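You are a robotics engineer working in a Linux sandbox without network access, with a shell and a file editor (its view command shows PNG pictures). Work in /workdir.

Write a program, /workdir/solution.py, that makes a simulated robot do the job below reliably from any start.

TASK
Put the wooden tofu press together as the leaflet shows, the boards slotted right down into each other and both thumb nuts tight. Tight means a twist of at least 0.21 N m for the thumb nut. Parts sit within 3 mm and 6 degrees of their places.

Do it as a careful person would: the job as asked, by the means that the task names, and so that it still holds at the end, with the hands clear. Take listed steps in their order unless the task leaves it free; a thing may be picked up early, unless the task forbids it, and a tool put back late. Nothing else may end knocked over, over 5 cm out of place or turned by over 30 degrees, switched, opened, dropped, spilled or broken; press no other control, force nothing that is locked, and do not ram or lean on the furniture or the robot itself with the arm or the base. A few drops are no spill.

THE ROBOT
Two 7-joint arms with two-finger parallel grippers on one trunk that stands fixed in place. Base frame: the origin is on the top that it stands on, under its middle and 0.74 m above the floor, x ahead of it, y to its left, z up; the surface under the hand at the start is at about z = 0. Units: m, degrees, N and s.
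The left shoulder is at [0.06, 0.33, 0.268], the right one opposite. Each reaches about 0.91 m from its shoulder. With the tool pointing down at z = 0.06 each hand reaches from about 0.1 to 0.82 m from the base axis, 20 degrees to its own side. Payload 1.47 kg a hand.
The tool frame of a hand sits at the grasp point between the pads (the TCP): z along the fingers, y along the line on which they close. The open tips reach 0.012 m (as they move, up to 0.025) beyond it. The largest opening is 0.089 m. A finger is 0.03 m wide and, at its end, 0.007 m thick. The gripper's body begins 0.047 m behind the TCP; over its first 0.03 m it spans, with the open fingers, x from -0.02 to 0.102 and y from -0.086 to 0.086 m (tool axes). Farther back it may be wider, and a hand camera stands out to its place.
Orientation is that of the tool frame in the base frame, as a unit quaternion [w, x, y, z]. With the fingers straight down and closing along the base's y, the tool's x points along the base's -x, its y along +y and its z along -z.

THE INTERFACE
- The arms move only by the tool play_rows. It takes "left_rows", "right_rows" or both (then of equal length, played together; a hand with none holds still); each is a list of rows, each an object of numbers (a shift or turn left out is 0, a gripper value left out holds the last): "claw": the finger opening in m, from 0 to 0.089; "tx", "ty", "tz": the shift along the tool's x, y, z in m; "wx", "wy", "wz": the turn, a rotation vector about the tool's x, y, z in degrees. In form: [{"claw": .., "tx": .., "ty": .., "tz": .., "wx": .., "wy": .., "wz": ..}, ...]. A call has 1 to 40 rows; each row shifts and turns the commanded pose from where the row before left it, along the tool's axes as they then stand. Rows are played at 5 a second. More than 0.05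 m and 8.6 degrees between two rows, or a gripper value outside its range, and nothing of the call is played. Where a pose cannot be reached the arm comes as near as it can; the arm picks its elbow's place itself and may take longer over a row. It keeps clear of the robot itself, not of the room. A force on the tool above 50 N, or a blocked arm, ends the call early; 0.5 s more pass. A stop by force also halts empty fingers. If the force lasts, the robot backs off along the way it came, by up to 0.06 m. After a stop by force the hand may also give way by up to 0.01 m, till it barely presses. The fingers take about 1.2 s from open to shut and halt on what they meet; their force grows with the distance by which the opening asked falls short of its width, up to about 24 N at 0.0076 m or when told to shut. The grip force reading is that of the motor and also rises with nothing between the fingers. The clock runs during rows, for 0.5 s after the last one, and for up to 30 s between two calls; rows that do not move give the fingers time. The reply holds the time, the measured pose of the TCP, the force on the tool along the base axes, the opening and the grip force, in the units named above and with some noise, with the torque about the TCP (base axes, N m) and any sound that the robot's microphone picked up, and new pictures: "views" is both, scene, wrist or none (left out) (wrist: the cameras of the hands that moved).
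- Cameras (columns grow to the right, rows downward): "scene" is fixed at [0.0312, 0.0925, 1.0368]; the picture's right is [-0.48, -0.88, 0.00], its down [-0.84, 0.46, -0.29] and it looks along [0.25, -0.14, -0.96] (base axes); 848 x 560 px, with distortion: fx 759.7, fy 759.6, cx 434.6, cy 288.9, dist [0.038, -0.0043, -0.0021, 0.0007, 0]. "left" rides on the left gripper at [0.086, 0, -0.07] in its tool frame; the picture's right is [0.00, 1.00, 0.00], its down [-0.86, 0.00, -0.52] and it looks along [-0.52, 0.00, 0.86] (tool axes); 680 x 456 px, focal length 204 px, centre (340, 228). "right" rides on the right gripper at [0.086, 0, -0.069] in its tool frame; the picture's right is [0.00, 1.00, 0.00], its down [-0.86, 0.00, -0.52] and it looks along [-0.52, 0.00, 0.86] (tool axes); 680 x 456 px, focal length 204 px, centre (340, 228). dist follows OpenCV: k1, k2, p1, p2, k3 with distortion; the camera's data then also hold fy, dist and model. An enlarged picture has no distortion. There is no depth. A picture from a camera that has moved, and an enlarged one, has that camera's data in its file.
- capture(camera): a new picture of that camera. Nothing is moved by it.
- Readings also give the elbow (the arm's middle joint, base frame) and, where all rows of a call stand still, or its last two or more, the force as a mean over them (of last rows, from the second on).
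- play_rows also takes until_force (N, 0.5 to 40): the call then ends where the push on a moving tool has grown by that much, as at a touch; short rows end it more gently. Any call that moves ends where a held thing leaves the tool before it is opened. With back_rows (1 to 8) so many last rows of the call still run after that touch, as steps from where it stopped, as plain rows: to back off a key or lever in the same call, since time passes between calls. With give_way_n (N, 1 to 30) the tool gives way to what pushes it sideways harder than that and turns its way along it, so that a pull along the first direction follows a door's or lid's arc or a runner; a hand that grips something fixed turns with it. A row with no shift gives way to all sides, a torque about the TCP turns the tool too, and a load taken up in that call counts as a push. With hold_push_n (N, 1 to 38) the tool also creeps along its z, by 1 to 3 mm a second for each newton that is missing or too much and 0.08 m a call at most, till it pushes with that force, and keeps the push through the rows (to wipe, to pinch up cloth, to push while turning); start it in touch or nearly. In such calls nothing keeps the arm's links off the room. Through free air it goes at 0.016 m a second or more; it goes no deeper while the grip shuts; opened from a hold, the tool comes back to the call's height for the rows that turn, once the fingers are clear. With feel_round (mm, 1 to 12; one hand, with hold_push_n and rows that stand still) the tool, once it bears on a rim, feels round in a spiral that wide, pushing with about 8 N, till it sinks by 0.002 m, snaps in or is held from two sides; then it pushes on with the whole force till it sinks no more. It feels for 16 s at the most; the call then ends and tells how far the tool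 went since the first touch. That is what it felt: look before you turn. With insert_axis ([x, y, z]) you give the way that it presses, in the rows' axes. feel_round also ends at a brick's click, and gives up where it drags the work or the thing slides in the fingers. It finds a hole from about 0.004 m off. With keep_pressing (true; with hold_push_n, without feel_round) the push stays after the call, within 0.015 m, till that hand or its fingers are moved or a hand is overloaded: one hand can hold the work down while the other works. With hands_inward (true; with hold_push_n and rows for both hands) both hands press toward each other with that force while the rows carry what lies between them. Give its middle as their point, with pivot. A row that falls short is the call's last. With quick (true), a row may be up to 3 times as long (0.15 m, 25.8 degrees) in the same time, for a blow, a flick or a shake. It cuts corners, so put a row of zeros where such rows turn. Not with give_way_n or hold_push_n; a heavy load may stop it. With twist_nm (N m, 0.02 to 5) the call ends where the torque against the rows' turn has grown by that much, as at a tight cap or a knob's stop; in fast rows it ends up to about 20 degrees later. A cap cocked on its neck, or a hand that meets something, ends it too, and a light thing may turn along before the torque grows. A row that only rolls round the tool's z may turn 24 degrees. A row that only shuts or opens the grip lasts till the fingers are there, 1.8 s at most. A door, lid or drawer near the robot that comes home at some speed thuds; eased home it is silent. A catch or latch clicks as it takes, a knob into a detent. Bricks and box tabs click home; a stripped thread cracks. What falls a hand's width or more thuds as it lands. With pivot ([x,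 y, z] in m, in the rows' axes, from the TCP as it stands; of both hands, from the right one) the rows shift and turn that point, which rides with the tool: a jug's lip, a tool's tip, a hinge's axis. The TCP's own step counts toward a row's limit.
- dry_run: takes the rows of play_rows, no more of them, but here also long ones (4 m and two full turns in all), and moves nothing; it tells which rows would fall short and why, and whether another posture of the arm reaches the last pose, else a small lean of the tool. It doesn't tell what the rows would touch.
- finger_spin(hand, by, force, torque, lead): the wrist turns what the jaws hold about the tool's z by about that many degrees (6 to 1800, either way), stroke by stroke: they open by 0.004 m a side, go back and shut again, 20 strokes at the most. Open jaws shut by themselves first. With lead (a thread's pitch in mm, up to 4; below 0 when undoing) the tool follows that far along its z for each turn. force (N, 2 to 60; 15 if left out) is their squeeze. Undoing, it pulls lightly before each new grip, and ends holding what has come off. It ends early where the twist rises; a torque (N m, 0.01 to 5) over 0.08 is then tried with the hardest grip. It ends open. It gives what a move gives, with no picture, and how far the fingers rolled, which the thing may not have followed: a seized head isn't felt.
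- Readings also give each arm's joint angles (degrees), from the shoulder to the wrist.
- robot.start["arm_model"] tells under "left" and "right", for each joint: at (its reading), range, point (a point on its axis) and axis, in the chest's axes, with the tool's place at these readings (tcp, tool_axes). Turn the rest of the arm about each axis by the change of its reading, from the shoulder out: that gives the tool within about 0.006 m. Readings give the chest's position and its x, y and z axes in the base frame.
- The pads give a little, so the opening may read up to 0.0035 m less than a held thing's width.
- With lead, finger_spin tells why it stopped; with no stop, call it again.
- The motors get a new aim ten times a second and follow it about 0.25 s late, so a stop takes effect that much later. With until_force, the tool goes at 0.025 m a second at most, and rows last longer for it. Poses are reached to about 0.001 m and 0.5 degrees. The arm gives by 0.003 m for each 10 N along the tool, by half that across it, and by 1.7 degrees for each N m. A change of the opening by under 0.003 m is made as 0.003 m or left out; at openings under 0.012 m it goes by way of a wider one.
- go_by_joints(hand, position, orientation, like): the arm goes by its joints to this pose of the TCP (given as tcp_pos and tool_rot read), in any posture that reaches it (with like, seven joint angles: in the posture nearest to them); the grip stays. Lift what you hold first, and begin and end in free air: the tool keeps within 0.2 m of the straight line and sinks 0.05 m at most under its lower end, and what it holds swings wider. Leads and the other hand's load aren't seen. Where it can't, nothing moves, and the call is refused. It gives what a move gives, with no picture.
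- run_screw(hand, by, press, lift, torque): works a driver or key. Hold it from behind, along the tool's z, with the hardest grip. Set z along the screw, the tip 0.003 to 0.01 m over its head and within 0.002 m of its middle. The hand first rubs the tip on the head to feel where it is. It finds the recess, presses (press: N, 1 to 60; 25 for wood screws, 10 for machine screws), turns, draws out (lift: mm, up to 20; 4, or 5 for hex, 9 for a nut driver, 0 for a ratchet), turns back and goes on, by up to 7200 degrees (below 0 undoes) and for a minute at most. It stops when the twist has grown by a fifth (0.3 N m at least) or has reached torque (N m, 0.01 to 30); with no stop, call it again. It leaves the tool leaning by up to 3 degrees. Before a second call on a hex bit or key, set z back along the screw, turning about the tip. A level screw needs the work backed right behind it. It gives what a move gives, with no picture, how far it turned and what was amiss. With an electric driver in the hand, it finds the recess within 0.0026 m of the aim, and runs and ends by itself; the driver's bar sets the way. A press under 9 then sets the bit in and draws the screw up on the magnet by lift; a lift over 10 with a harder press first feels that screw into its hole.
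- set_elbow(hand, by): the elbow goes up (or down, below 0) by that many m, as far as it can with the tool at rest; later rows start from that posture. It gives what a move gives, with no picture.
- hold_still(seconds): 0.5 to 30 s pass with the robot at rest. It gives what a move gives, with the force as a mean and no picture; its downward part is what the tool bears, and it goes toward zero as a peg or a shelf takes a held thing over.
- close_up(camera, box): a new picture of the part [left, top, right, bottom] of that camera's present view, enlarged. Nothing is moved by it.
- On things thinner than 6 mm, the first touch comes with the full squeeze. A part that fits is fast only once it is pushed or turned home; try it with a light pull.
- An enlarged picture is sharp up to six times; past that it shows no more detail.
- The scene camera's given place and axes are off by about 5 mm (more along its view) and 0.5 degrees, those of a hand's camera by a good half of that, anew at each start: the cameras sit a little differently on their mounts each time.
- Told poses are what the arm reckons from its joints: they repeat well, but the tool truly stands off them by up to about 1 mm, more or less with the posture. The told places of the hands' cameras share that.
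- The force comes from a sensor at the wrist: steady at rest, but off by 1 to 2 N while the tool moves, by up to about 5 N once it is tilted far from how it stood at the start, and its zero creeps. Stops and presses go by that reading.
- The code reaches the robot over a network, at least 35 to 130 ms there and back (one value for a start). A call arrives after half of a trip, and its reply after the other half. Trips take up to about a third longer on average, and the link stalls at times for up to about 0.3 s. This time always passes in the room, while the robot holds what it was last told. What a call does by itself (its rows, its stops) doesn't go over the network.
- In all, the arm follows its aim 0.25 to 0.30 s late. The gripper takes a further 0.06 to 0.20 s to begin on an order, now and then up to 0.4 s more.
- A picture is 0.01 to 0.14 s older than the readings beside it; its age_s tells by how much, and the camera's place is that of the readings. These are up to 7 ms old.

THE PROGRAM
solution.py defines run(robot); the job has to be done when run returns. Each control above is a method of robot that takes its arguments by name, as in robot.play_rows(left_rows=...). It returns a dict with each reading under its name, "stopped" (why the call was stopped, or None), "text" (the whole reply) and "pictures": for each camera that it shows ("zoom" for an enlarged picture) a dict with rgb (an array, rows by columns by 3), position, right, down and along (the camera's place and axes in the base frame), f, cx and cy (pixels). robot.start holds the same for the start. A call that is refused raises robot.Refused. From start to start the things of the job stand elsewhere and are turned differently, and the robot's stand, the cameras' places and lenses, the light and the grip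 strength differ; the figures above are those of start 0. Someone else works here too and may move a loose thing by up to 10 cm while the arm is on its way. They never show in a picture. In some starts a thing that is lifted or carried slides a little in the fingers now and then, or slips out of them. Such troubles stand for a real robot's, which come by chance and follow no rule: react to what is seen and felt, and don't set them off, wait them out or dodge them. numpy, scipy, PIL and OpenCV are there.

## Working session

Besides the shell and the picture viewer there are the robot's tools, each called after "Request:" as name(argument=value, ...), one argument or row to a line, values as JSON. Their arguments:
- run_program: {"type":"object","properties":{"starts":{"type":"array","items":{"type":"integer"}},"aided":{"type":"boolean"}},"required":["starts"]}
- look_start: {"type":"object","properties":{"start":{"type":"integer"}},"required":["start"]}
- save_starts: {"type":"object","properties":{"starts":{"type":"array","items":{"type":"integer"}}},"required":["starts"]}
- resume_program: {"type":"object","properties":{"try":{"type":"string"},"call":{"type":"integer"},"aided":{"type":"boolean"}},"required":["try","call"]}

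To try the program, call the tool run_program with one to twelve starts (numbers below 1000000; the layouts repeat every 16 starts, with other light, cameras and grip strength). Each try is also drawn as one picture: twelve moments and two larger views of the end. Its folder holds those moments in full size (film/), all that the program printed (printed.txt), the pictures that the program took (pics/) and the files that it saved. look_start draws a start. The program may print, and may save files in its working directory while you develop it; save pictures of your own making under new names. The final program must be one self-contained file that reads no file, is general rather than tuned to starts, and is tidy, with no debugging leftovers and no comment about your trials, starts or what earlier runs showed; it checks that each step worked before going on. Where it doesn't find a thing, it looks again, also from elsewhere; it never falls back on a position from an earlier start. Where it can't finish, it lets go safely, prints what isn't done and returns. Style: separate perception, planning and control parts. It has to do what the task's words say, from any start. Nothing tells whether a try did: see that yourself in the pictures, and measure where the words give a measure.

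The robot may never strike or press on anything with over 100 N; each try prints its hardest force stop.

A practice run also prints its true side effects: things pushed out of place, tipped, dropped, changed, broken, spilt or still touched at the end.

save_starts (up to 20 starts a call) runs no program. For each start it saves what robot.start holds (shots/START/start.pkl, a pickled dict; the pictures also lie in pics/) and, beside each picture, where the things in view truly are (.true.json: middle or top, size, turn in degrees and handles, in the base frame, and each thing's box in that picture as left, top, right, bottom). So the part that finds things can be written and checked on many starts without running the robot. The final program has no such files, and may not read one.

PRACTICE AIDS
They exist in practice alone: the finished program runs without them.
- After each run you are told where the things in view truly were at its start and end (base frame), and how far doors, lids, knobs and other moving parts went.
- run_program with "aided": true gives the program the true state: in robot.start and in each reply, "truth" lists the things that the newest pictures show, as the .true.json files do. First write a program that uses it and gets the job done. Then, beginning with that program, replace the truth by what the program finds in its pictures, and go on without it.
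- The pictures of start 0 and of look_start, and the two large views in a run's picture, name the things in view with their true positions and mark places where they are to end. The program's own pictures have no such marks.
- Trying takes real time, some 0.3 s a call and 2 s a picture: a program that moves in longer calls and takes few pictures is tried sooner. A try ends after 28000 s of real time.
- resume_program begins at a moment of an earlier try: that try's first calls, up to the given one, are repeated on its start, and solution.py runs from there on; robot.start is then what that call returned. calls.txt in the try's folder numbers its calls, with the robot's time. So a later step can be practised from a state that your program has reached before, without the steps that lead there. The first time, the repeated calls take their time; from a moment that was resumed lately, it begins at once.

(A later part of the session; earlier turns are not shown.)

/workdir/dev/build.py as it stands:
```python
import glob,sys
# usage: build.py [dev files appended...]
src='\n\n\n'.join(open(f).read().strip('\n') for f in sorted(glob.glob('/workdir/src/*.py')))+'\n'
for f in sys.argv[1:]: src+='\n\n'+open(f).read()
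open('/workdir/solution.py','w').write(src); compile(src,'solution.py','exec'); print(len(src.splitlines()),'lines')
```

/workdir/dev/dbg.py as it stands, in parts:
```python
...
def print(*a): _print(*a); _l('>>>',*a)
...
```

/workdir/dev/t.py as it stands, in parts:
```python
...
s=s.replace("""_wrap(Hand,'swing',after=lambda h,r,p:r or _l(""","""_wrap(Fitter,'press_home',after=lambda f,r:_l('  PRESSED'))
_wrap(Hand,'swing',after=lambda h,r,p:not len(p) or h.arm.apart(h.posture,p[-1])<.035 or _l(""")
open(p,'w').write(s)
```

Request:
run_program(
  starts=[53,54,55,56,57,58,59,60,61,62,63,64],
)

```text
start 53: the program ran to its end; ended at 957 s after 585 calls; force stops 0; side effects: none; picture: runs/031_start53/film.png
truly, at the start (base frame, m): tofu press base middle [0.269, 0.006, 0.067], turned -94.0 degrees; drain plate middle [0.254, 0.263, 0.006], turned 7.0 degrees; long side board middle [0.353, -0.154, 0.04], turned 176.0 degrees; short end board middle [0.366, -0.304, 0.035], turned 154.0 degrees; long side board middle [0.35, -0.196, 0.04], turned 176.0 degrees; short end board middle [0.348, -0.342, 0.035], turned 154.0 degrees; wooden plunger middle [0.402, 0.311, 0.029], turned 12.0 degrees; press bar middle [0.388, 0.043, 0.007], turned -86.0 degrees; rubber buffer middle [0.283, 0.195, 0.008], turned -116.0 degrees; thumb nut middle [0.131, -0.165, 0.009], turned -131.0 degrees; thumb nut middle [0.191, -0.145, 0.009], turned 78.0 degrees; leaflet middle [0.566, -0.088, 0.133], turned -94.0 degrees; long board rack middle [0.351, -0.175, 0.01], turned -94.0 degrees; iron pot prong middle [0.345, 0.425, 0.044], turned -180.0 degrees; iron pot prong middle [0.345, 0.465, 0.044], turned -180.0 degrees; short board rack middle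 [0.357, -0.323, 0.01], turned -116.0 degrees
truly, at the end (base frame, m): tofu press base middle [0.27, 0.007, 0.067], turned -94.0 degrees; drain plate middle [0.27, 0.008, 0.029], turned 86.0 degrees; long side board middle [0.236, 0.01, 0.043], turned -94.0 degrees; short end board middle [0.274, 0.061, 0.048], turned -5.0 degrees; long side board middle [0.304, 0.005, 0.043], turned -94.0 degrees; short end board middle [0.266, -0.047, 0.048], turned -4.0 degrees; wooden plunger middle [0.27, 0.006, 0.064], turned -94.0 degrees; press bar middle [0.27, 0.007, 0.102], turned -94.0 degrees; rubber buffer middle [0.263, -0.08, 0.117], turned -31.0 degrees; rubber buffer middle [0.276, 0.095, 0.117], turned 116.0 degrees; thumb nut middle [0.276, 0.095, 0.134], turned -165.0 degrees; thumb nut middle [0.263, -0.08, 0.134], turned -169.0 degrees
The press is together.

start 54: the program ran to its end; ended at 997 s after 601 calls; force stops 0; side effects: none; picture: runs/031_start54/film.png
truly, at the start (base frame, m): tofu press base middle [0.277, -0.091, 0.067], turned 90.0 degrees; drain plate middle [0.232, 0.137, 0.006], turned 103.0 degrees; long side board middle [0.35, -0.252, 0.04], turned 176.0 degrees; short end board middle [0.374, -0.386, 0.035], turned 151.0 degrees; long side board middle [0.347, -0.294, 0.04], turned 176.0 degrees; short end board middle [0.354, -0.423, 0.035], turned 151.0 degrees; wooden plunger middle [0.376, 0.203, 0.029], turned -135.0 degrees; press bar middle [0.408, -0.023, 0.007], turned -90.0 degrees; rubber buffer middle [0.11, -0.08, 0.008], turned 112.0 degrees; rubber buffer middle [0.114, 0.055, 0.008], turned 106.0 degrees; thumb nut middle [0.058, -0.129, 0.009], turned 178.0 degrees; thumb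 nut middle [0.17, -0.243, 0.009], turned 81.0 degrees; leaflet middle [0.568, -0.073, 0.133], turned -90.0 degrees; short board rack middle [0.364, -0.404, 0.01], turned -119.0 degrees; iron pot prong middle [0.345, 0.325, 0.044], turned -180.0 degrees
truly, at the end (base frame, m): tofu press base middle [0.276, -0.091, 0.067], turned 90.0 degrees; drain plate middle [0.277, -0.091, 0.029], turned 90.0 degrees; long side board middle [0.242, -0.091, 0.043], turned -90.0 degrees; short end board middle [0.276, -0.146, 0.048], turned 0.0 degrees; long side board middle [0.31, -0.091, 0.043], turned -90.0 degrees; short end board middle [0.276, -0.037, 0.048], turned 180.0 degrees; wooden plunger middle [0.276, -0.092, 0.064], turned -90.0 degrees; press bar middle [0.276, -0.09, 0.102], turned -90.0 degrees; rubber buffer middle [0.276, -0.179, 0.117], turned 112.0 degrees; rubber buffer middle [0.276, -0.004, 0.117], turned 150.0 degrees; thumb nut middle [0.276, -0.179, 0.134], turned 151.0 degrees; thumb nut middle [0.276, -0.003, 0.134], turned 17.0 degrees
Setback: the plunger is not between the fingers.
The press is together.

start 55: the program ran to its end; ended at 1015 s after 613 calls; force stops 0; side effects: none; picture: runs/031_start55/film.png
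truly, at the start (base frame, m): tofu press base middle [0.225, 0.046, 0.067], turned -93.0 degrees; drain plate middle [0.207, 0.338, 0.006], turned -52.0 degrees; long side board middle [0.337, -0.161, 0.04], turned -179.0 degrees; short end board middle [0.373, -0.288, 0.035], turned -178.0 degrees; long side board middle [0.337, -0.203, 0.04], turned -179.0 degrees; short end board middle [0.374, -0.33, 0.035], turned -178.0 degrees; wooden plunger middle [0.355, 0.262, 0.029], turned 68.0 degrees; press bar middle [0.37, 0.069, 0.007], turned -84.0 degrees; rubber buffer middle [0.43, 0.026, 0.008], turned 28.0 degrees; rubber buffer middle [0.179, -0.123, 0.008], turned -51.0 degrees; thumb nut middle [0.27, -0.257, 0.009], turned 82.0 degrees; leaflet middle [0.564, -0.017, 0.133], turned -91.0 degrees; long board rack middle [0.337, -0.182, 0.01], turned -89.0 degrees; short board rack middle [0.374, -0.309, 0.01], turned -88.0 degrees; iron pot prong middle [0.345, 0.425, 0.044], turned -180.0 degrees; iron pot prong middle [0.345, 0.465, 0.044], turned -180.0 degrees
truly, at the end (base frame, m): tofu press base middle [0.227, 0.046, 0.067], turned -93.0 degrees; long side board middle [0.193, 0.048, 0.043], turned -93.0 degrees; short end board middle [0.224, -0.008, 0.048], turned 177.0 degrees; long side board middle [0.261, 0.044, 0.043], turned -93.0 degrees; short end board middle [0.23, 0.1, 0.048], turned 177.0 degrees; wooden plunger middle [0.228, 0.045, 0.064], turned 87.0 degrees; press bar middle [0.226, 0.046, 0.102], turned -93.0 degrees; rubber buffer middle [0.221, -0.042, 0.117], turned 67.0 degrees; rubber buffer middle [0.232, 0.134, 0.117], turned -9.0 degrees; thumb nut middle [0.222, -0.042, 0.134], turned 103.0 degrees; thumb nut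 middle [0.232, 0.134, 0.134], turned -166.0 degrees
Setback: the long board is not between the fingers.
Setback: the buffer is not where it was.
The press is together.

start 56: the program ran to its end; ended at 1661 s after 1145 calls; force stops 0; side effects: none; picture: runs/031_start56/film.png
truly, at the start (base frame, m): tofu press base middle [0.101, 0.163, 0.067], turned 163.0 degrees; drain plate middle [0.203, 0.327, 0.006], turned -117.0 degrees; long side board middle [0.344, -0.039, 0.04], turned 173.0 degrees; short end board middle [0.401, -0.175, 0.035], turned 150.0 degrees; long side board middle [0.338, -0.081, 0.04], turned 173.0 degrees; short end board middle [0.38, -0.211, 0.035], turned 150.0 degrees; wooden plunger middle [0.374, 0.374, 0.029], turned -111.0 degrees; press bar middle [0.351, 0.136, 0.007], turned -109.0 degrees; rubber buffer middle [0.435, 0.165, 0.008], turned -37.0 degrees; rubber buffer middle [0.262, 0.214, 0.008], turned 146.0 degrees; thumb nut middle [0.147, -0.099, 0.009], turned 5.0 degrees; thumb nut middle [0.096, -0.007, 0.009], turned 71.0 degrees; iron pot prong middle [0.345, 0.565, 0.044], turned -180.0 degrees; iron pot prong middle [0.345, 0.525, 0.044], turned -180.0 degrees; iron pot prong middle [0.345, 0.605, 0.044], turned -180.0 degrees; iron pot prong middle [0.345, 0.645, 0.044], turned -180.0 degrees
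truly, at the end (base frame, m): tofu press base middle [0.103, 0.163, 0.067], turned 162.0 degrees; drain plate middle [0.103, 0.164, 0.029], turned -18.0 degrees; long side board middle [0.113, 0.195, 0.043], turned -18.0 degrees; short end board middle [0.155, 0.147, 0.048], turned -108.0 degrees; long side board middle [0.093, 0.131, 0.043], turned -18.0 degrees; short end board middle [0.051, 0.18, 0.048], turned -108.0 degrees; wooden plunger middle [0.105, 0.162, 0.064], turned -18.0 degrees; press bar middle [0.103, 0.162, 0.102], turned -18.0 degrees; rubber buffer middle [0.019, 0.189, 0.117], turned 88.0 degrees; thumb nut middle [0.186, 0.136, 0.134], turned 136.0 degrees; thumb nut middle [0.276, 0.075, 0.009], turned -50.0 degrees
Setback: the buffer is not where it was.
Setback: the thumb nut does not sit right.
Setback: the thumb nut does not go in.
Setback: the thumb nut does not go in.
Setback: the thumb nut does not go in.
Setback: the thumb nut does not go in.
Setback: the thumb nut does not go in.
Not built in: thumb nut, thumb nut.

start 57: the program ran to its end; ended at 1182 s after 676 calls; force stops 0; side effects: none; picture: runs/031_start57/film.png
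truly, at the start (base frame, m): tofu press base middle [0.269, -0.245, 0.067], turned -91.0 degrees; drain plate middle [0.207, -0.059, 0.006], turned -77.0 degrees; long side board middle [0.354, -0.398, 0.04], turned -176.0 degrees; short end board middle [0.251, -0.552, 0.035], turned 163.0 degrees; long side board middle [0.357, -0.44, 0.04], turned -176.0 degrees; short end board middle [0.239, -0.592, 0.035], turned 163.0 degrees; wooden plunger middle [0.445, 0.029, 0.029], turned 98.0 degrees; press bar middle [0.391, -0.169, 0.007], turned 101.0 degrees; rubber buffer middle [0.438, -0.321, 0.008], turned -79.0 degrees; rubber buffer middle [0.328, -0.008, 0.008], turned -56.0 degrees; thumb nut middle [0.112, -0.252, 0.009], turned 168.0 degrees; long board rack middle [0.356, -0.419, 0.01], turned -86.0 degrees; leaflet middle [0.58, -0.292, 0.133], turned -95.0 degrees; iron pot prong middle [0.345, 0.175, 0.044], turned -180.0 degrees; short board rack middle [0.245, -0.572, 0.01], turned -107.0 degrees; iron pot prong middle [0.345, 0.215, 0.044], turned -180.0 degrees
truly, at the end (base frame, m): tofu press base middle [0.27, -0.246, 0.067], turned -91.0 degrees; drain plate middle [0.27, -0.246, 0.029], turned -91.0 degrees; long side board middle [0.236, -0.246, 0.043], turned -91.0 degrees; short end board middle [0.271, -0.193, 0.048], turned 179.0 degrees; long side board middle [0.304, -0.247, 0.043], turned 89.0 degrees; short end board middle [0.269, -0.301, 0.048], turned 179.0 degrees; wooden plunger middle [0.27, -0.248, 0.064], turned 89.0 degrees; press bar middle [0.271, -0.246, 0.102], turned 89.0 degrees; rubber buffer middle [0.269, -0.334, 0.117], turned -78.0 degrees; rubber buffer middle [0.271, -0.159, 0.117], turned -105.0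 degrees; thumb nut middle [0.271, -0.158, 0.134], turned 106.0 degrees; thumb nut middle [0.269, -0.334, 0.134], turned 108.0 degrees
Setback: the drain plate is not between the fingers.
Setback: the drain plate is not between the fingers.
The press is together.

start 58: the program ran to its end; ended at 329 s after 146 calls; force stops 0; side effects: none; picture: runs/031_start58/film.png
truly, at the start (base frame, m): tofu press base middle [0.204, 0.132, 0.067], turned -89.0 degrees; drain plate middle [0.171, 0.312, 0.006], turned -104.0 degrees; long side board middle [0.361, -0.032, 0.04], turned 177.0 degrees; short end board middle [0.2, -0.199, 0.035], turned -174.0 degrees; long side board middle [0.359, -0.073, 0.04], turned 177.0 degrees; short end board middle [0.204, -0.241, 0.035], turned -174.0 degrees; wooden plunger middle [0.385, 0.302, 0.029], turned -178.0 degrees; press bar middle [0.359, 0.12, 0.007], turned 96.0 degrees; rubber buffer middle [0.182, 0.435, 0.008], turned 172.0 degrees; rubber buffer middle [0.24, 0.397, 0.008], turned -65.0 degrees; thumb nut middle [0.157, -0.02, 0.009], turned 109.0 degrees; leaflet middle [0.586, 0.059, 0.133], turned -85.0 degrees; iron pot prong middle [0.345, 0.525, 0.044], turned -180.0 degrees; iron pot prong middle [0.345, 0.565, 0.044], turned -180.0 degrees; iron pot prong middle [0.345, 0.605, 0.044], turned -180.0 degrees; iron pot prong middle [0.345, 0.645, 0.044], turned -180.0 degrees
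truly, at the end (base frame, m): tofu press base middle [0.204, 0.132, 0.067], turned -89.0 degrees; drain plate middle [0.171, 0.312, 0.006], turned -104.0 degrees; long side board middle [0.361, -0.032, 0.04], turned 177.0 degrees; short end board middle [0.2, -0.199, 0.035], turned -174.0 degrees; long side board middle [0.359, -0.073, 0.04], turned 177.0 degrees; short end board middle [0.204, -0.241, 0.035], turned -174.0 degrees; wooden plunger middle [0.385, 0.302, 0.029], turned -178.0 degrees; press bar middle [0.359, 0.12, 0.007], turned 96.0 degrees; rubber buffer middle [0.182, 0.435, 0.008], turned 172.0 degrees; rubber buffer middle [0.24, 0.397, 0.008], turned -65.0 degrees; thumb nut middle [0.157, -0.02, 0.009], turned 109.0 degrees; thumb nut middle [0.107, -0.082, 0.009], turned 98.0 degrees
Setback: the drain plate is out of reach.
Setback: the drain plate is not between the fingers.
Setback: the drain plate is not between the fingers.
Setback: the drain plate is not between the fingers.
Setback: the drain plate is not between the fingers.
Setback: the drain plate is not between the fingers.
Not built in: drain plate, long board, long board, short board, short board, plunger, press bar, buffer, buffer, thumb nut, thumb nut.

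start 59: the program ran to its end; ended at 620 s after 411 calls; force stops 0; side effects: tp short0 is still touched; tp short1 is still touched; picture: runs/031_start59/film.png
truly, at the start (base frame, m): tofu press base middle [0.262, -0.106, 0.067], turned -88.0 degrees; drain plate middle [0.227, 0.228, 0.006], turned -144.0 degrees; long side board middle [0.349, -0.259, 0.04], turned 178.0 degrees; short end board middle [0.208, -0.412, 0.035], turned -163.0 degrees; long side board middle [0.348, -0.301, 0.04], turned 178.0 degrees; short end board middle [0.22, -0.452, 0.035], turned -163.0 degrees; wooden plunger middle [0.437, 0.204, 0.029], turned -115.0 degrees; press bar middle [0.394, 0.013, 0.007], turned -101.0 degrees; rubber buffer middle [0.176, 0.052, 0.008], turned -35.0 degrees; thumb nut middle [0.018, -0.16, 0.009], turned 33.0 degrees; thumb nut middle [0.173, -0.265, 0.009], turned 114.0 degrees; long board rack middle [0.348, -0.28, 0.01], turned -92.0 degrees; leaflet middle [0.609, -0.007, 0.133], turned -89.0 degrees; short board rack middle [0.214, -0.432, 0.01], turned -73.0 degrees; iron pot prong middle [0.345, 0.325, 0.044], turned -180.0 degrees; iron pot prong middle [0.345, 0.365, 0.044], turned -180.0 degrees
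truly, at the end (base frame, m): tofu press base middle [0.262, -0.105, 0.067], turned -88.0 degrees; drain plate middle [0.262, -0.105, 0.029], turned 92.0 degrees; long side board middle [0.228, -0.106, 0.043], turned -88.0 degrees; short end board middle [0.345, -0.361, 0.633], turned -179.0 degrees; long side board middle [0.296, -0.104, 0.043], turned -89.0 degrees; short end board middle [0.339, -0.353, 0.558], turned 179.0 degrees; wooden plunger middle [0.437, 0.204, 0.029], turned -115.0 degrees; press bar middle [0.394, 0.013, 0.007], turned -101.0 degrees; rubber buffer middle [0.086, -0.036, 0.008], turned 28.0 degrees; rubber buffer middle [0.176, 0.052, 0.008], turned -35.0 degrees; thumb nut middle [0.018, -0.16, 0.009], turned 33.0 degrees; thumb nut middle [0.173, -0.265, 0.009], turned 114.0 degrees
Setback: the short board does not sit right.
Setback: the short board does not go in.
Setback: the right hand was stopped on its way.
Setback: the right hand was stopped on its way.
Setback: the right hand was stopped on its way.
Setback: the right hand was stopped on its way.
Setback: the right hand was stopped on its way.
Setback: the right hand was stopped on its way.
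Setback: the right hand was stopped on its way.
Not built in: short board, short board, plunger, press bar, buffer, buffer, thumb nut, thumb nut.

start 60: the program ran to its end; ended at 946 s after 571 calls; force stops 0; side effects: none; picture: runs/031_start60/film.png
truly, at the start (base frame, m): tofu press base middle [0.265, 0.007, 0.067], turned -90.0 degrees; drain plate middle [0.147, 0.171, 0.006], turned 170.0 degrees; long side board middle [0.352, -0.194, 0.04], turned -172.0 degrees; short end board middle [0.293, -0.357, 0.035], turned -172.0 degrees; long side board middle [0.358, -0.236, 0.04], turned -172.0 degrees; short end board middle [0.299, -0.398, 0.035], turned -172.0 degrees; wooden plunger middle [0.469, 0.156, 0.029], turned 170.0 degrees; press bar middle [0.377, -0.038, 0.007], turned 80.0 degrees; rubber buffer middle [0.15, -0.076, 0.008], turned 134.0 degrees; rubber buffer middle [0.442, -0.004, 0.008], turned -3.0 degrees; thumb nut middle [0.229, -0.179, 0.009], turned -126.0 degrees; thumb nut middle [0.177, -0.269, 0.009], turned 115.0 degrees; leaflet middle [0.593, -0.126, 0.133], turned -96.0 degrees; long board rack middle [0.355, -0.215, 0.01], turned -82.0 degrees; short board rack middle [0.296, -0.378, 0.01], turned -82.0 degrees; iron pot prong middle [0.345, 0.375, 0.044], turned -180.0 degrees
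truly, at the end (base frame, m): tofu press base middle [0.265, 0.007, 0.067], turned -91.0 degrees; long side board middle [0.231, 0.008, 0.043], turned -91.0 degrees; short end board middle [0.266, 0.061, 0.048], turned -1.0 degrees; long side board middle [0.299, 0.007, 0.043], turned -91.0 degrees; short end board middle [0.264, -0.047, 0.048], turned 0.0 degrees; wooden plunger middle [0.265, 0.006, 0.064], turned 90.0 degrees; press bar middle [0.265, 0.007, 0.102], turned 89.0 degrees; rubber buffer middle [0.266, 0.095, 0.117], turned 179.0 degrees; thumb nut middle [0.264, -0.081, 0.134], turned -163.0 degrees; thumb nut middle [0.265, 0.095, 0.134], turned 62.0 degrees
Setback: the thumb nut is not where it was.
The press is together.

start 61: the program ran to its end; ended at 1754 s after 1192 calls; force stops 0; side effects: none; picture: runs/031_start61/film.png
truly, at the start (base frame, m): tofu press base middle [0.214, -0.041, 0.067], turned -94.0 degrees; drain plate middle [-0.042, 0.111, 0.006], turned 148.0 degrees; long side board middle [0.318, -0.206, 0.04], turned 173.0 degrees; short end board middle [0.27, -0.317, 0.035], turned 177.0 degrees; long side board middle [0.313, -0.247, 0.04], turned 173.0 degrees; short end board middle [0.268, -0.359, 0.035], turned 177.0 degrees; wooden plunger middle [0.325, 0.181, 0.029], turned 41.0 degrees; press bar middle [0.351, -0.042, 0.007], turned -114.0 degrees; rubber buffer middle [0.169, 0.108, 0.008], turned -94.0 degrees; rubber buffer middle [0.202, 0.271, 0.008], turned 87.0 degrees; thumb nut middle [0.112, -0.109, 0.009], turned 166.0 degrees; thumb nut middle [0.17, -0.205, 0.009], turned -19.0 degrees; leaflet middle [0.543, -0.026, 0.133], turned -95.0 degrees; long board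 rack middle [0.315, -0.226, 0.01], turned -97.0 degrees; short board rack middle [0.269, -0.338, 0.01], turned -93.0 degrees; iron pot prong middle [0.295, 0.375, 0.044], turned -180.0 degrees
truly, at the end (base frame, m): tofu press base middle [0.214, -0.042, 0.067], turned -94.0 degrees; long side board middle [0.248, -0.044, 0.043], turned 86.0 degrees; short end board middle [0.218, 0.012, 0.048], turned -4.0 degrees; long side board middle [0.18, -0.039, 0.043], turned -94.0 degrees; short end board middle [0.21, -0.095, 0.048], turned 176.0 degrees; wooden plunger middle [0.215, -0.043, 0.064], turned 86.0 degrees; press bar middle [0.213, -0.041, 0.102], turned -94.0 degrees; rubber buffer middle [0.22, 0.046, 0.117], turned -98.0 degrees; thumb nut middle [0.208, -0.129, 0.134], turned -74.0 degrees; thumb nut middle [0.35, -0.1, 0.009], turned -96.0 degrees
Setback: the short board is not where it was.
Setback: the short board is not where it was.
Setback: the short board is not where it was.
Setback: the thumb nut does not sit right.
Setback: the thumb nut does not go in.
Setback: the thumb nut does not go in.
Setback: the thumb nut does not go in.
Setback: the thumb nut does not go in.
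Setback: the thumb nut does not go in.
Not built in: thumb nut, thumb nut.

start 62: the program ran to its end; ended at 1159 s after 675 calls; force stops 0; side effects: none; picture: runs/031_start62/film.png
truly, at the start (base frame, m): tofu press base middle [0.255, -0.035, 0.067], turned -90.0 degrees; drain plate middle [0.113, 0.085, 0.006], turned -110.0 degrees; long side board middle [0.327, -0.207, 0.04], turned -172.0 degrees; short end board middle [0.338, -0.342, 0.035], turned -157.0 degrees; long side board middle [0.332, -0.249, 0.04], turned -172.0 degrees; short end board middle [0.354, -0.381, 0.035], turned -157.0 degrees; wooden plunger middle [0.406, 0.172, 0.029], turned -84.0 degrees; press bar middle [0.392, -0.005, 0.007], turned -108.0 degrees; rubber buffer middle [0.223, 0.2, 0.008], turned 175.0 degrees; rubber buffer middle [0.149, -0.022, 0.008], turned -129.0 degrees; thumb nut middle [0.132, -0.153, 0.009], turned -112.0 degrees; thumb nut middle [0.095, -0.249, 0.009], turned 70.0 degrees; long board rack middle [0.33, -0.228, 0.01], turned -82.0 degrees; short board rack middle [0.346, -0.362, 0.01], turned -67.0 degrees; leaflet middle [0.589, -0.016, 0.133], turned -98.0 degrees; iron pot prong middle [0.345, 0.375, 0.044], turned -180.0 degrees
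truly, at the end (base frame, m): tofu press base middle [0.255, -0.035, 0.067], turned -90.0 degrees; long side board middle [0.289, -0.035, 0.043], turned 90.0 degrees; short end board middle [0.255, 0.019, 0.048], turned 0.0 degrees; long side board middle [0.221, -0.035, 0.043], turned -90.0 degrees; short end board middle [0.256, -0.09, 0.048], turned 180.0 degrees; wooden plunger middle [0.256, -0.037, 0.064], turned -90.0 degrees; press bar middle [0.256, -0.035, 0.102], turned -90.0 degrees; rubber buffer middle [0.255, 0.052, 0.117], turned 175.0 degrees; rubber buffer middle [0.255, -0.123, 0.117], turned 109.0 degrees; thumb nut middle [0.255, -0.123, 0.134], turned -161.0 degrees; thumb nut middle [0.255, 0.053, 0.134], turned -69.0 degrees
Setback: the buffer is not where it was.
Setback: the thumb nut does not sit right.
Setback: no thumb nut is in sight.
Setback: no thumb nut is in sight.
Setback: no thumb nut is in sight.
Setback: no thumb nut is in sight.
Setback: no thumb nut is in sight.
Not built in: thumb nut.

start 63: the program ran to its end; ended at 164 s after 102 calls; force stops 0; side effects: none; picture: runs/031_start63/film.png
truly, at the start (base frame, m): tofu press base middle [0.261, -0.207, 0.067], turned -87.0 degrees; drain plate middle [0.148, 0.08, 0.006], turned -139.0 degrees; long side board middle [0.364, -0.389, 0.04], turned -179.0 degrees; short end board middle [0.411, -0.528, 0.035], turned -163.0 degrees; long side board middle [0.365, -0.431, 0.04], turned -179.0 degrees; short end board middle [0.424, -0.568, 0.035], turned -163.0 degrees; wooden plunger middle [0.405, 0.018, 0.029], turned -121.0 degrees; press bar middle [0.381, -0.236, 0.007], turned -92.0 degrees; rubber buffer middle [0.168, -0.262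, 0.008], turned 99.0 degrees; rubber buffer middle [0.457, -0.168, 0.008], turned 167.0 degrees; thumb nut middle [0.12, -0.458, 0.009], turned 143.0 degrees; thumb nut middle [0.252, -0.519, 0.009], turned 64.0 degrees; leaflet middle [0.593, -0.227, 0.133], turned -88.0 degrees; iron pot prong middle [0.345, 0.175, 0.044], turned -180.0 degrees; iron pot prong middle [0.345, 0.215, 0.044], turned -180.0 degrees; short board rack middle [0.417, -0.548, 0.01], turned -73.0 degrees
truly, at the end (base frame, m): tofu press base middle [0.261, -0.207, 0.067], turned -87.0 degrees; drain plate middle [0.275, -0.238, 0.036], turned 94.0 degrees; long side board middle [0.364, -0.389, 0.04], turned -179.0 degrees; short end board middle [0.411, -0.528, 0.035], turned -163.0 degrees; long side board middle [0.365, -0.431, 0.04], turned -179.0 degrees; short end board middle [0.424, -0.568, 0.035], turned -163.0 degrees; wooden plunger middle [0.405, 0.018, 0.029], turned -121.0 degrees; press bar middle [0.381, -0.236, 0.007], turned -92.0 degrees; rubber buffer middle [0.168, -0.262, 0.008], turned 99.0 degrees; rubber buffer middle [0.457, -0.168, 0.008], turned 167.0 degrees; thumb nut middle [0.12, -0.458, 0.009], turned 143.0 degrees; thumb nut middle [0.252, -0.519, 0.009], turned 64.0 degrees
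Setback: the drain plate is not between the fingers.
Setback: no drain plate is in sight.
Setback: no drain plate is in sight.
Setback: no drain plate is in sight.
Setback: no drain plate is in sight.
Setback: no drain plate is in sight.
Not built in: drain plate, long board, long board, short board, short board, plunger, press bar, buffer, buffer, thumb nut, thumb nut.

start 64: the program ran to its end; ended at 939 s after 572 calls; force stops 0; side effects: none; picture: runs/031_start64/film.png
truly, at the start (base frame, m): tofu press base middle [0.266, 0.01, 0.067], turned 79.0 degrees; drain plate middle [0.169, 0.215, 0.006], turned -87.0 degrees; long side board middle [0.403, -0.149, 0.04], turned 176.0 degrees; short end board middle [0.352, -0.304, 0.035], turned -156.0 degrees; long side board middle [0.4, -0.191, 0.04], turned 176.0 degrees; short end board middle [0.369, -0.343, 0.035], turned -156.0 degrees; wooden plunger middle [0.423, 0.221, 0.029], turned -93.0 degrees; press bar middle [0.451, -0.002, 0.007], turned 95.0 degrees; rubber buffer middle [0.342, 0.241, 0.008], turned 53.0 degrees; rubber buffer middle [0.213, 0.302, 0.008], turned 35.0 degrees; thumb nut middle [0.212, -0.161, 0.009], turned 72.0 degrees; thumb nut middle [0.147, -0.216, 0.009], turned 69.0 degrees; long board rack middle [0.402, -0.17, 0.01], turned -94.0 degrees; iron pot prong middle [0.345, 0.425, 0.044], turned -180.0 degrees; leaflet middle [0.606, 0.021, 0.133], turned -91.0 degrees; iron pot prong middle [0.345, 0.465, 0.044], turned -180.0 degrees
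truly, at the end (base frame, m): tofu press base middle [0.264, 0.011, 0.067], turned 79.0 degrees; drain plate middle [0.264, 0.011, 0.029], turned 79.0 degrees; long side board middle [0.231, 0.018, 0.043], turned -101.0 degrees; short end board middle [0.275, 0.064, 0.048], turned -11.0 degrees; long side board middle [0.298, 0.004, 0.043], turned -101.0 degrees; short end board middle [0.255, -0.042, 0.048], turned 169.0 degrees; wooden plunger middle [0.264, 0.01, 0.064], turned -101.0 degrees; press bar middle [0.265, 0.01, 0.102], turned 79.0 degrees; rubber buffer middle [0.247, -0.075, 0.117], turned 42.0 degrees; rubber buffer middle [0.281, 0.098, 0.117], turned 25.0 degrees; thumb nut middle [0.248, -0.075, 0.134], turned 97.0 degrees; thumb nut middle [0.281, 0.097, 0.134], turned -36.0 degrees
The press is together.
```

```bash
cd /workdir; for s in 56 61 62; do grep -m1 -B3 'nut does not sit' runs/031_start$s/log.txt | cut -c1-130 | grep -v '>>>'; done; echo; grep -h 'seated' runs/031_start*/log.txt | awk '{print $5}' | sort | uniq -c | tr '\n' ' '; echo; echo 58; grep -v SURVEY runs/031_start58/log.txt | cut -c1-130 | sed -n 3,22p; echo 63;  grep -v SURVEY runs/031_start63/log.txt | cut -c1-130 | sed -n 3,16p; grep -h 'left the tool' runs/031_start*/log.txt | cut -c1-120
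```

```text
 455  740.8   SLOW after 24 borne 0.322 rest 0.018 tw 7 7 10 8 26 27 11 35 21 37 35 | op 12 12 12 12 12 12 12 7 7 7 7 | Fz 5.3
 459  744.4   see#175 base s0.92 w0.87 n274 [-1.25 -0.93  0.04 -0.    0.   -0.34]
 459  744.4   see#176 seated s0.44 w0.42 n221 [-0.05  0.07 -0.2  -0.09 -0.01 12.04]
 524  853.4   SLOW after 24 borne 0.328 rest -0.030 tw 10 13 11 15 13 20 13 20 18 13 6 17 21 30 31 27 43 | op 21 21 21 21 21 21 21
 528  856.6   see#178 base s0.95 w0.92 n248 [ 0.06 -0.13  0.79  0.01  0.01 -0.39]
 528  856.6   see#179 seated s0.38 w0.36 n189 [-0.14  0.3  -1.02 -0.11 -0.15  0.98]
 608 1034.8   SLOW after 23 borne 0.321 rest 0.004 tw 9 11 13 18 21 24 22 18 23 15 16 22 32 34 31 33 | op 19 19 19 19 19 19 19 19 
 612 1038.3   see#203 base s0.94 w0.92 n134 [ 1.2  -0.   -0.06 -0.    0.   -0.01]
 612 1038.3   see#204 seated s0.33 w0.29 n146 [ 0.06 -0.35  0.09  0.17  0.09  3.24]

      1 s0.33       1 s0.38       1 s0.44       1 s0.50       1 s0.52       1 s0.53       2 s0.73       3 s0.74       1 s0.75       3 s0.76       2 s0.77       2 s0.78       1 s0.79       3 s0.80       2 s0.81       1 s0.83       3 s0.86       3 s0.87       1 s0.88       1 s0.89       3 s0.91       3 s0.92       2 s0.93       4 s0.94       5 s0.95       9 s0.96       6 s0.97       5 s0.98      11 s0.99      19 s1.00 
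58
  20   14.6 >>> Setback: the drain plate is out of reach.
  30   14.6 == TAKE drain plate left cost 4.3 [170.83 313.08   0.02] grasp [ 33.79 -30.  ]
  35   86.6   see#3 loose s0.99 w0.99 n188 [ 0.81  0.47  0.19  0.    0.   -0.05]
  38   89.0   see#4 loose s0.90 w0.82 n170 [ 0.23 -0.16 -0.24  0.    0.   -0.01]
  41   92.5 >>> Setback: the drain plate is not between the fingers.
  55  101.0 == TAKE drain plate left cost 4.0 [170.6  314.16   0.02] grasp [ 33.79 -30.  ]
  61  144.1   see#6 loose s0.99 w0.99 n188 [ 1.89  0.66  0.01  0.    0.   -0.02]
  64  146.6   see#7 loose s0.93 w0.87 n175 [0.25 0.24 0.08 0.   0.   0.  ]
  67  150.3 >>> Setback: the drain plate is not between the fingers.
  81  158.9 == TAKE drain plate left cost 4.1 [170.92 312.38   0.04] grasp [ 33.79 -30.  ]
  87  202.0   see#9 loose s0.96 w0.91 n181 [ 0.12 -0.08  0.09  0.    0.   -0.01]
  90  204.5   see#10 loose s0.90 w0.77 n171 [ 0.16  0.13 -0.04  0.    0.   -0.  ]
  93  208.0 >>> Setback: the drain plate is not between the fingers.
 106  215.3 == TAKE drain plate left cost 4.2 [170.85 314.72   0.03] grasp [ 28.79 -30.  ]
 111  257.0   see#12 loose s0.87 w0.71 n165 [ 2.43  0.63 -0.01  0.    0.   -0.17]
 114  258.9   see#13 loose s0.92 w0.80 n173 [-0.02  0.19  0.    0.    0.    0.02]
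 117  262.6 >>> Setback: the drain plate is not between the fingers.
 131  272.1 == TAKE drain plate left cost 5.3 [170.3  313.44  -0.01] grasp [ 33.79 -30.  ]
 137  315.9   see#15 loose s0.94 w0.87 n178 [ 1.22  1.04  0.08  0.    0.   -0.08]
 140  318.5   see#16 loose s0.91 w0.83 n172 [ 0.09  0.   -0.06  0.    0.   -0.02]
63
  20   14.4 == TAKE drain plate left cost 1.7 [151.4   79.02   0.05] grasp [22.68 20.  ]
  26   44.5   see#2 loose s0.97 w0.94 n183 [ 2.19 -2.8  -0.15  0.    0.   -0.03]
  29   49.8   see#3 loose s1.00 w1.00 n157 [ 0.04 -0.3   0.02  0.    0.    0.01]
  31   52.7   gripped 57.0 27.5 [ 0.3   0.   -0.76  0.   -0.04  0.  ]
  34   57.1   see#4 held0.5 s0.96 w0.95 n120 [-0.13  0.04  0.07  0.04 -0.03 -0.09]
  34   57.1   see#5 held6.0 s0.97 w0.94 n120 [-0.28  0.05  0.19  0.02 -0.27 -0.07]
  34   57.1 -- FIT drain plate
  38   63.0   see#6 base s0.94 w0.84 n329 [-3.09 -2.42  0.45  0.02  0.02  0.33]
  39   64.7   stop left row 3: the held thing left the tool F [-0.1  0.1  0.3] op 22.9 z 185.2
  39   64.7   HEARD thud
  39   64.7 >>> Setback: the drain plate is not between the fingers.
  52   69.9 >>> Setback: no drain plate is in sight.
  64   90.3 >>> Setback: no drain plate is in sight.
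  76  108.6 >>> Setback: no drain plate is in sight.
 235  377.8   stop left row 4: the held thing left the tool F [-0.3  0.   0. ] op 0.0 z 133.6
 111  179.1   stop right row 7: the held thing left the tool F [ 0.3 -0.2  0. ] op 0.0 z 211.7
  36   61.3   stop right stopped: the held thing left the tool F [-0.2  0.6  0.1] op 24.8 z 216.2
  59  105.8   stop right row 4: the held thing left the tool F [-0.2 -0.1 -0.1] op 42.8 z 41.0
  39   64.7   stop left row 3: the held thing left the tool F [-0.1  0.1  0.3] op 22.9 z 185.2
```

```bash
cd /workdir && cat > dev/slides.py <<'E'
import sys,re,glob
for f in sorted(sum((glob.glob(f'/workdir/runs/{p}*/log.txt') for p in sys.argv[1:]),[])):
    out=[]; kind=''; prev=None; t0=0
    for l in open(f):
        t=float(l.split()[1])
        m=re.search(r'== TAKE (.*?) (left|right)',l)
        if m: kind=m[1].split()[0] if 'board' in m[1] else m[1].split()[-1]
        if 'gripped' in l: t0=t
        m=re.search(r'held(0.5|6.0) s([\d.]+).*\[(.*)\]',l)
        if m:
            v=list(map(float,m[3].split()))
            if m[1]=='0.5': prev=float(m[2])
            elif float(m[2])>prev+0.1 and (abs(v[2])>2.6 or abs(v[4])>3): out.append('%s+%.0fs(x%.0f z%.0f r%.0f)'%(kind,t-t0,v[0],v[2],v[4]))
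        if 'left the tool' in l: out.append('%s+%.0fs OUT z%s'%(kind,t-t0,l.split()[-1]))
    print(f.split('/')[-2][4:],' '.join(out))
E
python3 dev/slides.py 030 031; python3 - <<'E'
import cv2,numpy as np,glob
def sv(s,k): 
    f=sorted(glob.glob(f'/workdir/runs/031_start{s}/d/*survey.jpg'))[k]; return cv2.resize(cv2.imread(f)[:912],(680,456),interpolation=cv2.INTER_AREA)
r='/workdir/runs/031_start'
cv2.imwrite('/workdir/pics/a.png',np.vstack([np.hstack([sv(55,1),sv(63,1)]),np.hstack([cv2.imread(r+'58/d/004_loose.jpg'),cv2.imread(r+'61/d/179_seated.jpg')[:,680:]])]))
E
```

```text
start49 plate+2s OUT z40.3 plate+3s OUT z109.4 plunger+11s(x-1 z6 r-2)
start50 
start51 
start52 
start53 
start54 plate+4s(x1 z2 r3) short+13s(x-2 z2 r-3) plunger+3s OUT z133.6 bar+20s(x-1 z4 r0) buffer+17s(x1 z-4 r1)
start55 long+13s(x-0 z4 r0) long+3s OUT z211.7 long+12s(x0 z6 r-0) plunger+13s(x-0 z3 r-1)
start56 
start57 plate+6s OUT z216.2 plate+2s OUT z41.0 long+4s(x2 z14 r-2) long+13s(x2 z7 r-1)
start58 
start59 short+36s(x-2 z-17 r-4)
start60 long+12s(x1 z9 r1)
start61 
start62 buffer+22s(x0 z-3 r-0)
start63 plate+12s OUT z185.2
start64 
```

View /workdir/pics/a.png

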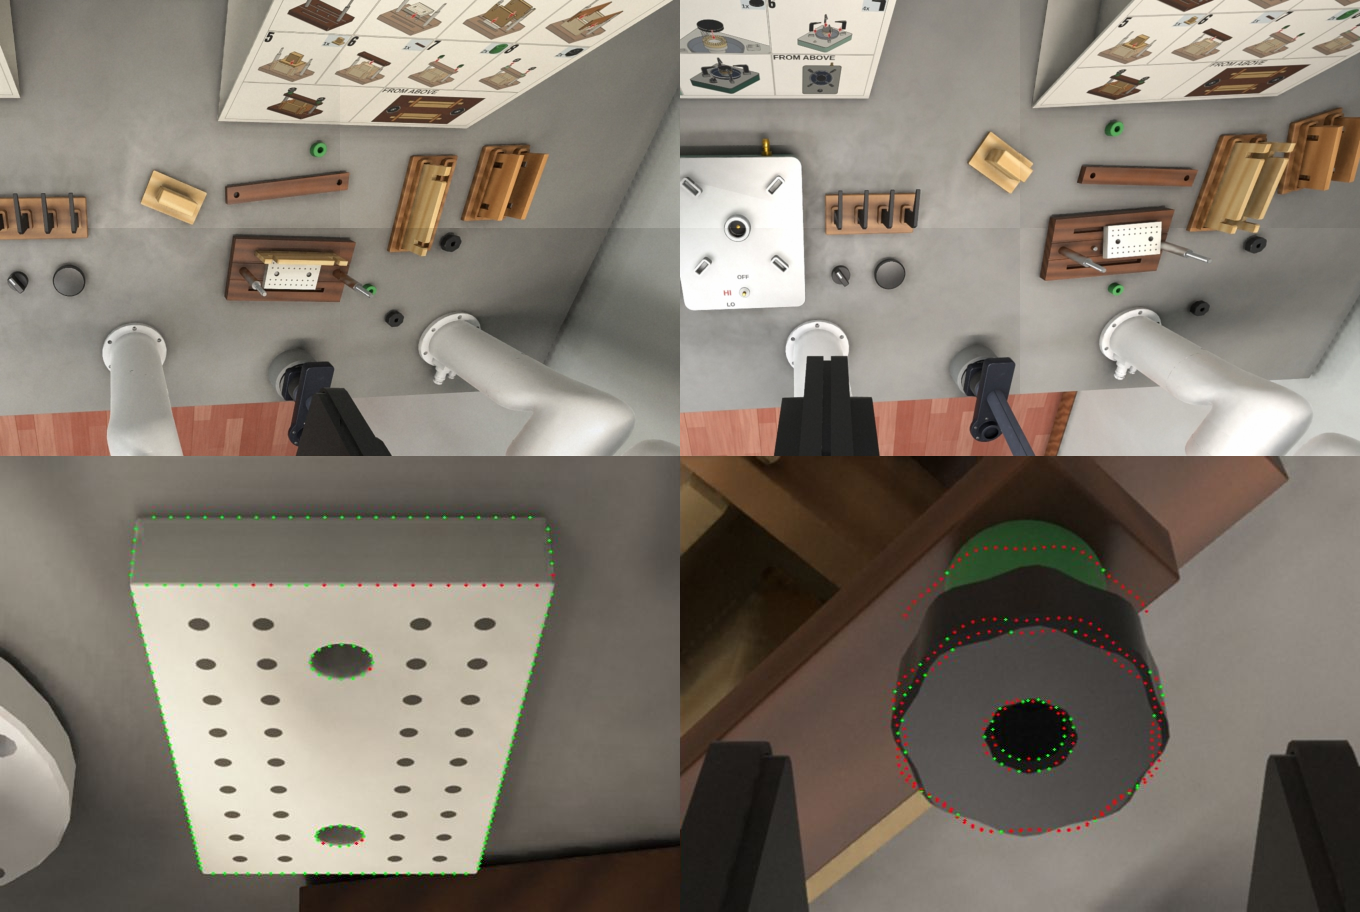

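```bash
cd /workdir && grep -A48 -m1 'TAKE short' runs/031_start59/log.txt | grep -v 'held0.5' | cut -c1-125 | head -42; echo; grep -B1 'short board is not' runs/031_start61/log.txt | cut -c1-100
```

```text
 127  193.6 == TAKE short board right cost 3.8 [ 223.85 -448.08    9.97] grasp [-55.5   0. ]
 133  205.1   see#59 loose s0.84 w0.41 n83 [ 0.65 -2.89 -0.07  0.    0.    0.06]
 136  210.2   see#60 loose s0.83 w0.70 n82 [ 0.02  0.42  0.16  0.    0.   -0.01]
 138  212.4   gripped 8.0 28.6 [ 0.21  0.    0.13  0.   -0.13  0.  ]
 141  216.5   see#62 held6.0 s0.80 w0.21 n76 [-3.56  0.19 -1.15  0.03 -0.32  0.03]
 141  216.5 -- FIT short board
 147  226.0   see#63 base s0.78 w0.63 n375 [-1.31 -0.21 -0.72  0.09  0.01 -0.22]
 150  230.5   see#65 held6.0 s0.84 w0.27 n163 [-6.53  0.03  0.6   0.14 -1.5   0.07]
 150  230.5   see#66 base s0.76 w0.59 n553 [ 0.31 -0.01  0.08  0.1   0.07  0.03]
 151  233.0   lined 54 [-0.17 -0.26  0.81 -0.08  0.03  0.06]
 153  233.0   see#68 held6.0 s0.99 w0.99 n188 [ 4.52 -0.03  1.04  0.19 -0.29  0.02]
 153  233.0   see#69 base s0.76 w0.60 n522 [ 0.25 -0.15  0.26  0.09  0.09  0.  ]
 155  236.6   lined 54 [ 0.02 -0.32 -0.02 -0.1  -0.    0.04]
 158  240.7   see#71 held6.0 s0.98 w0.98 n186 [ 4.87 -0.04  0.48  0.14  0.09  0.03]
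 158  240.7   see#72 base s0.75 w0.63 n451 [-0.13 -0.28  0.28  0.08  0.11  0.02]
 158  240.7   lowered 29: [-0.21  0.1  28.58 -0.08  0.01 -0.06] F [ 0.4 -0.1 -0.4] op 8.0
 158  240.7   lined 29 [-0.21  0.1  -0.42 -0.08  0.01 -0.06]
 159  242.8   stop right row 5:  F [0.3 0.1 0.8] op 8.0 z 94.2
 161  242.8   see#74 held6.0 s0.84 w0.00 n154 [-3.74 -0.   -0.09  0.04 -0.91  0.04]
 161  242.8   see#75 base s0.67 w0.53 n395 [ 0.55 -0.    0.5   0.04  0.04 -0.05]
 161  242.8   lowered -3: [-0.13 -0.25 24.07 -0.1   0.08  0.01] F [0.3 0.1 0.8] op 8.0
 166  256.1   stop right row 10:  F [ 0.6 -0.2  0.8] op 0.0 z 122.2
 169  262.6   stop right row 10:  F [0.7 0.  0.9] op 0.0 z 122.4
 172  269.0   stop right row 11:  F [0.3 0.1 1.1] op 0.0 z 122.1
 175  275.2   stop right row 10:  F [ 0.6 -0.1  1. ] op 0.0 z 122.1
 176  276.4   PRESSED
 178  276.4   see#76 base s0.83 w0.74 n673 [-0.68 -0.15 -0.98  0.07  0.08  0.22]
 178  276.4   see#77 seated s0.50 w0.01 n111 [-0.   -0.14  0.03 -0.27  0.03 -0.1 ]
 178  276.4 >>> Setback: the short board does not sit right.
 192  284.2 SURVEY#78 True [('base', 267.0, -102.0, 91), ('short b', 211.0, -408.0, 17), ('plunger', 435.0, 204.0, 65), ('pre
 192  284.2 == TAKE short board right cost 5.6 [ 211.4 -408.3    9.9] grasp [55.5  0. ]
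 198  310.0   see#79 loose s0.98 w0.78 n131 [3.24 2.15 0.35 0.   0.   0.1 ]
 201  315.0   see#80 loose s0.93 w0.85 n107 [ 0.04  0.54 -0.39  0.    0.   -0.16]
 203  317.2   gripped 8.0 27.9 [-0.15  0.   -0.56  0.    0.44  0.  ]
 206  321.1   see#82 held6.0 s0.91 w0.65 n41 [-1.06 -0.09 -0.24 -0.01  0.57  0.05]
 206  321.1 -- FIT short board
 208  323.1   see#83 base s0.90 w0.89 n452 [-2.39  3.28  0.93 -0.01 -0.09  0.07]
 211  327.6   see#85 held6.0 s0.93 w0.51 n65 [-0.77 -0.03  0.33  0.01  0.81  0.07]
 211  327.6   see#86 base s0.75 w0.69 n350 [-0.09  0.53  0.08 -0.04 -0.05  0.02]
 212  329.0   stop right row 2:  F [0.4 0.  0.5] op 8.0 z 144.9
 213  330.0   stop right row 2:  F [0.5 0.3 1.2] op 8.0 z 144.8
 214  331.1   stop right row 2:  F [0.6 0.  0.8] op 8.0 z 144.8

 187  304.8   see#75 loose s0.86 w0.04 n88 [ 0.89  0.73 -0.04  0.    0.   -0.2 ]
 187  304.8 >>> Setback: the short board is not where it was.
--
 205  337.9   see#77 loose s0.83 w0.03 n85 [ 0.75  0.62 -0.02  0.    0.   -0.12]
 205  337.9 >>> Setback: the short board is not where it was.
--
 226  374.3   see#79 loose s0.86 w0.17 n88 [ 0.42  0.54  0.02  0.    0.   -0.19]
 226  374.3 >>> Setback: the short board is not where it was.
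```

```bash
cd /workdir && python3 - <<'E'
import cv2,numpy as np
r='/workdir/runs/031_start'
a=cv2.imread(r+'59/d/071_held6.0.jpg')[:,680:]; b=cv2.imread(r+'59/d/074_held6.0.jpg')[:,680:]
c=cv2.imread(r+'59/d/077_seated.jpg')[:,:680]; d=cv2.imread(r+'61/d/075_loose.jpg')
cv2.imwrite('/workdir/pics/a.png',np.vstack([np.hstack([a,b]),np.hstack([c,d])]))
E
```

```text
(no output)
```

View /workdir/pics/a.png

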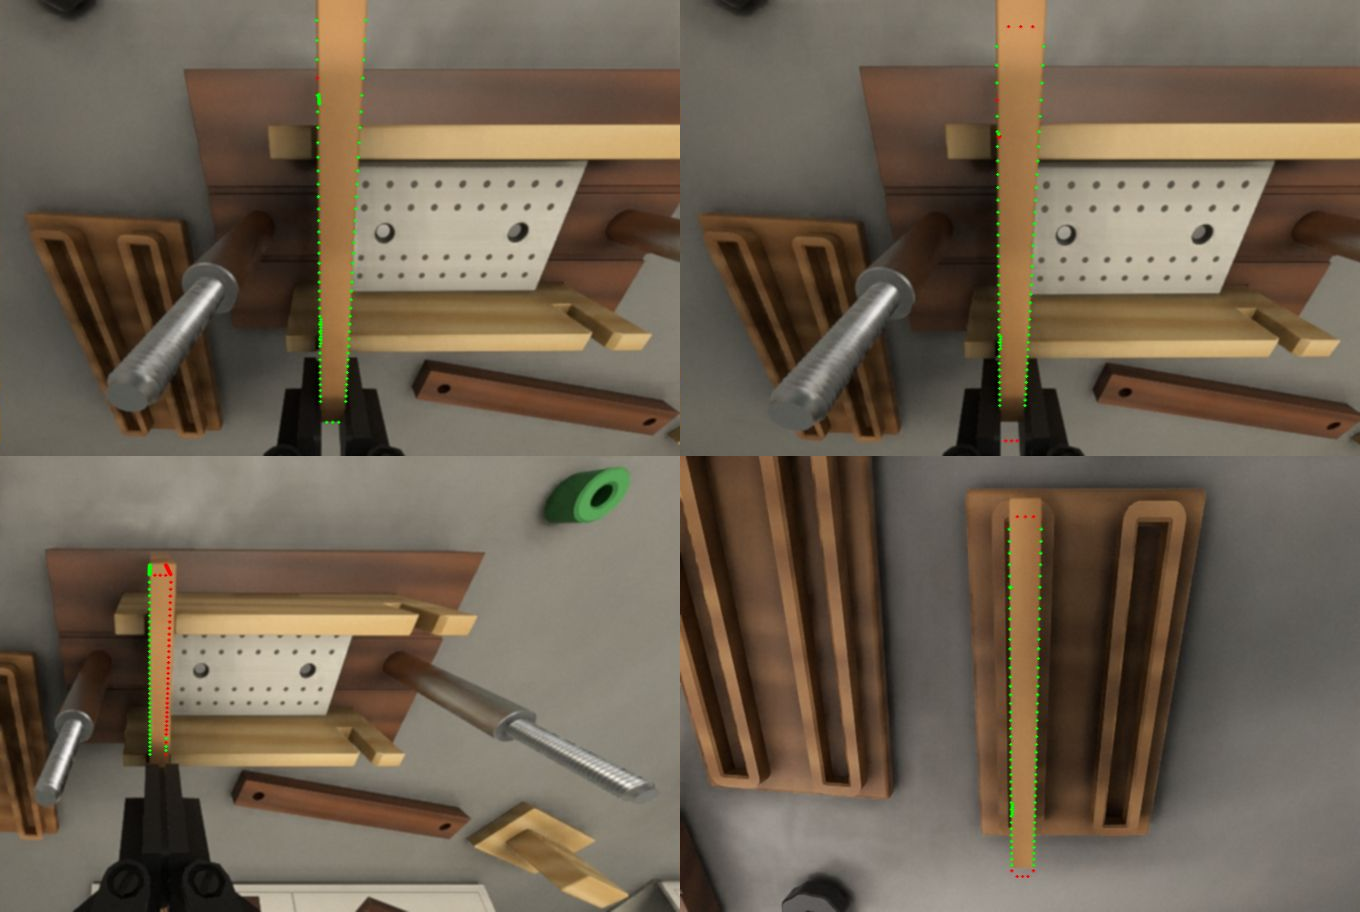

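```bash
cd /workdir && python3 dev/build.py && cat >> solution.py <<'E'
def run(robot):
    np.set_printoptions(precision=3,suppress=True)
    for k in ('left_tcp_pos','left_tool_rot','left_joint angles'): print(k,robot.start[k])
    t=robot.start['text']; print(t[:420])
    r=robot.dry_run(left_rows=[{'tz':0.01}]*6); print({k:(v if k!='text' else v[:700]) for k,v in r.items() if not k.startswith(('left','right','chest','pictures'))})
E
sed -n 33,42p runs/031_start58/calls.txt
```

```text
2036 lines
33 81.3 s go_by_joints
34 86.6 s play_rows
35 86.7 s close_up
36 88.2 s play_rows
37 89.0 s play_rows
38 89.0 s close_up
39 89.9 s play_rows
40 91.8 s play_rows
41 92.5 s play_rows
42 96.0 s play_rows
```

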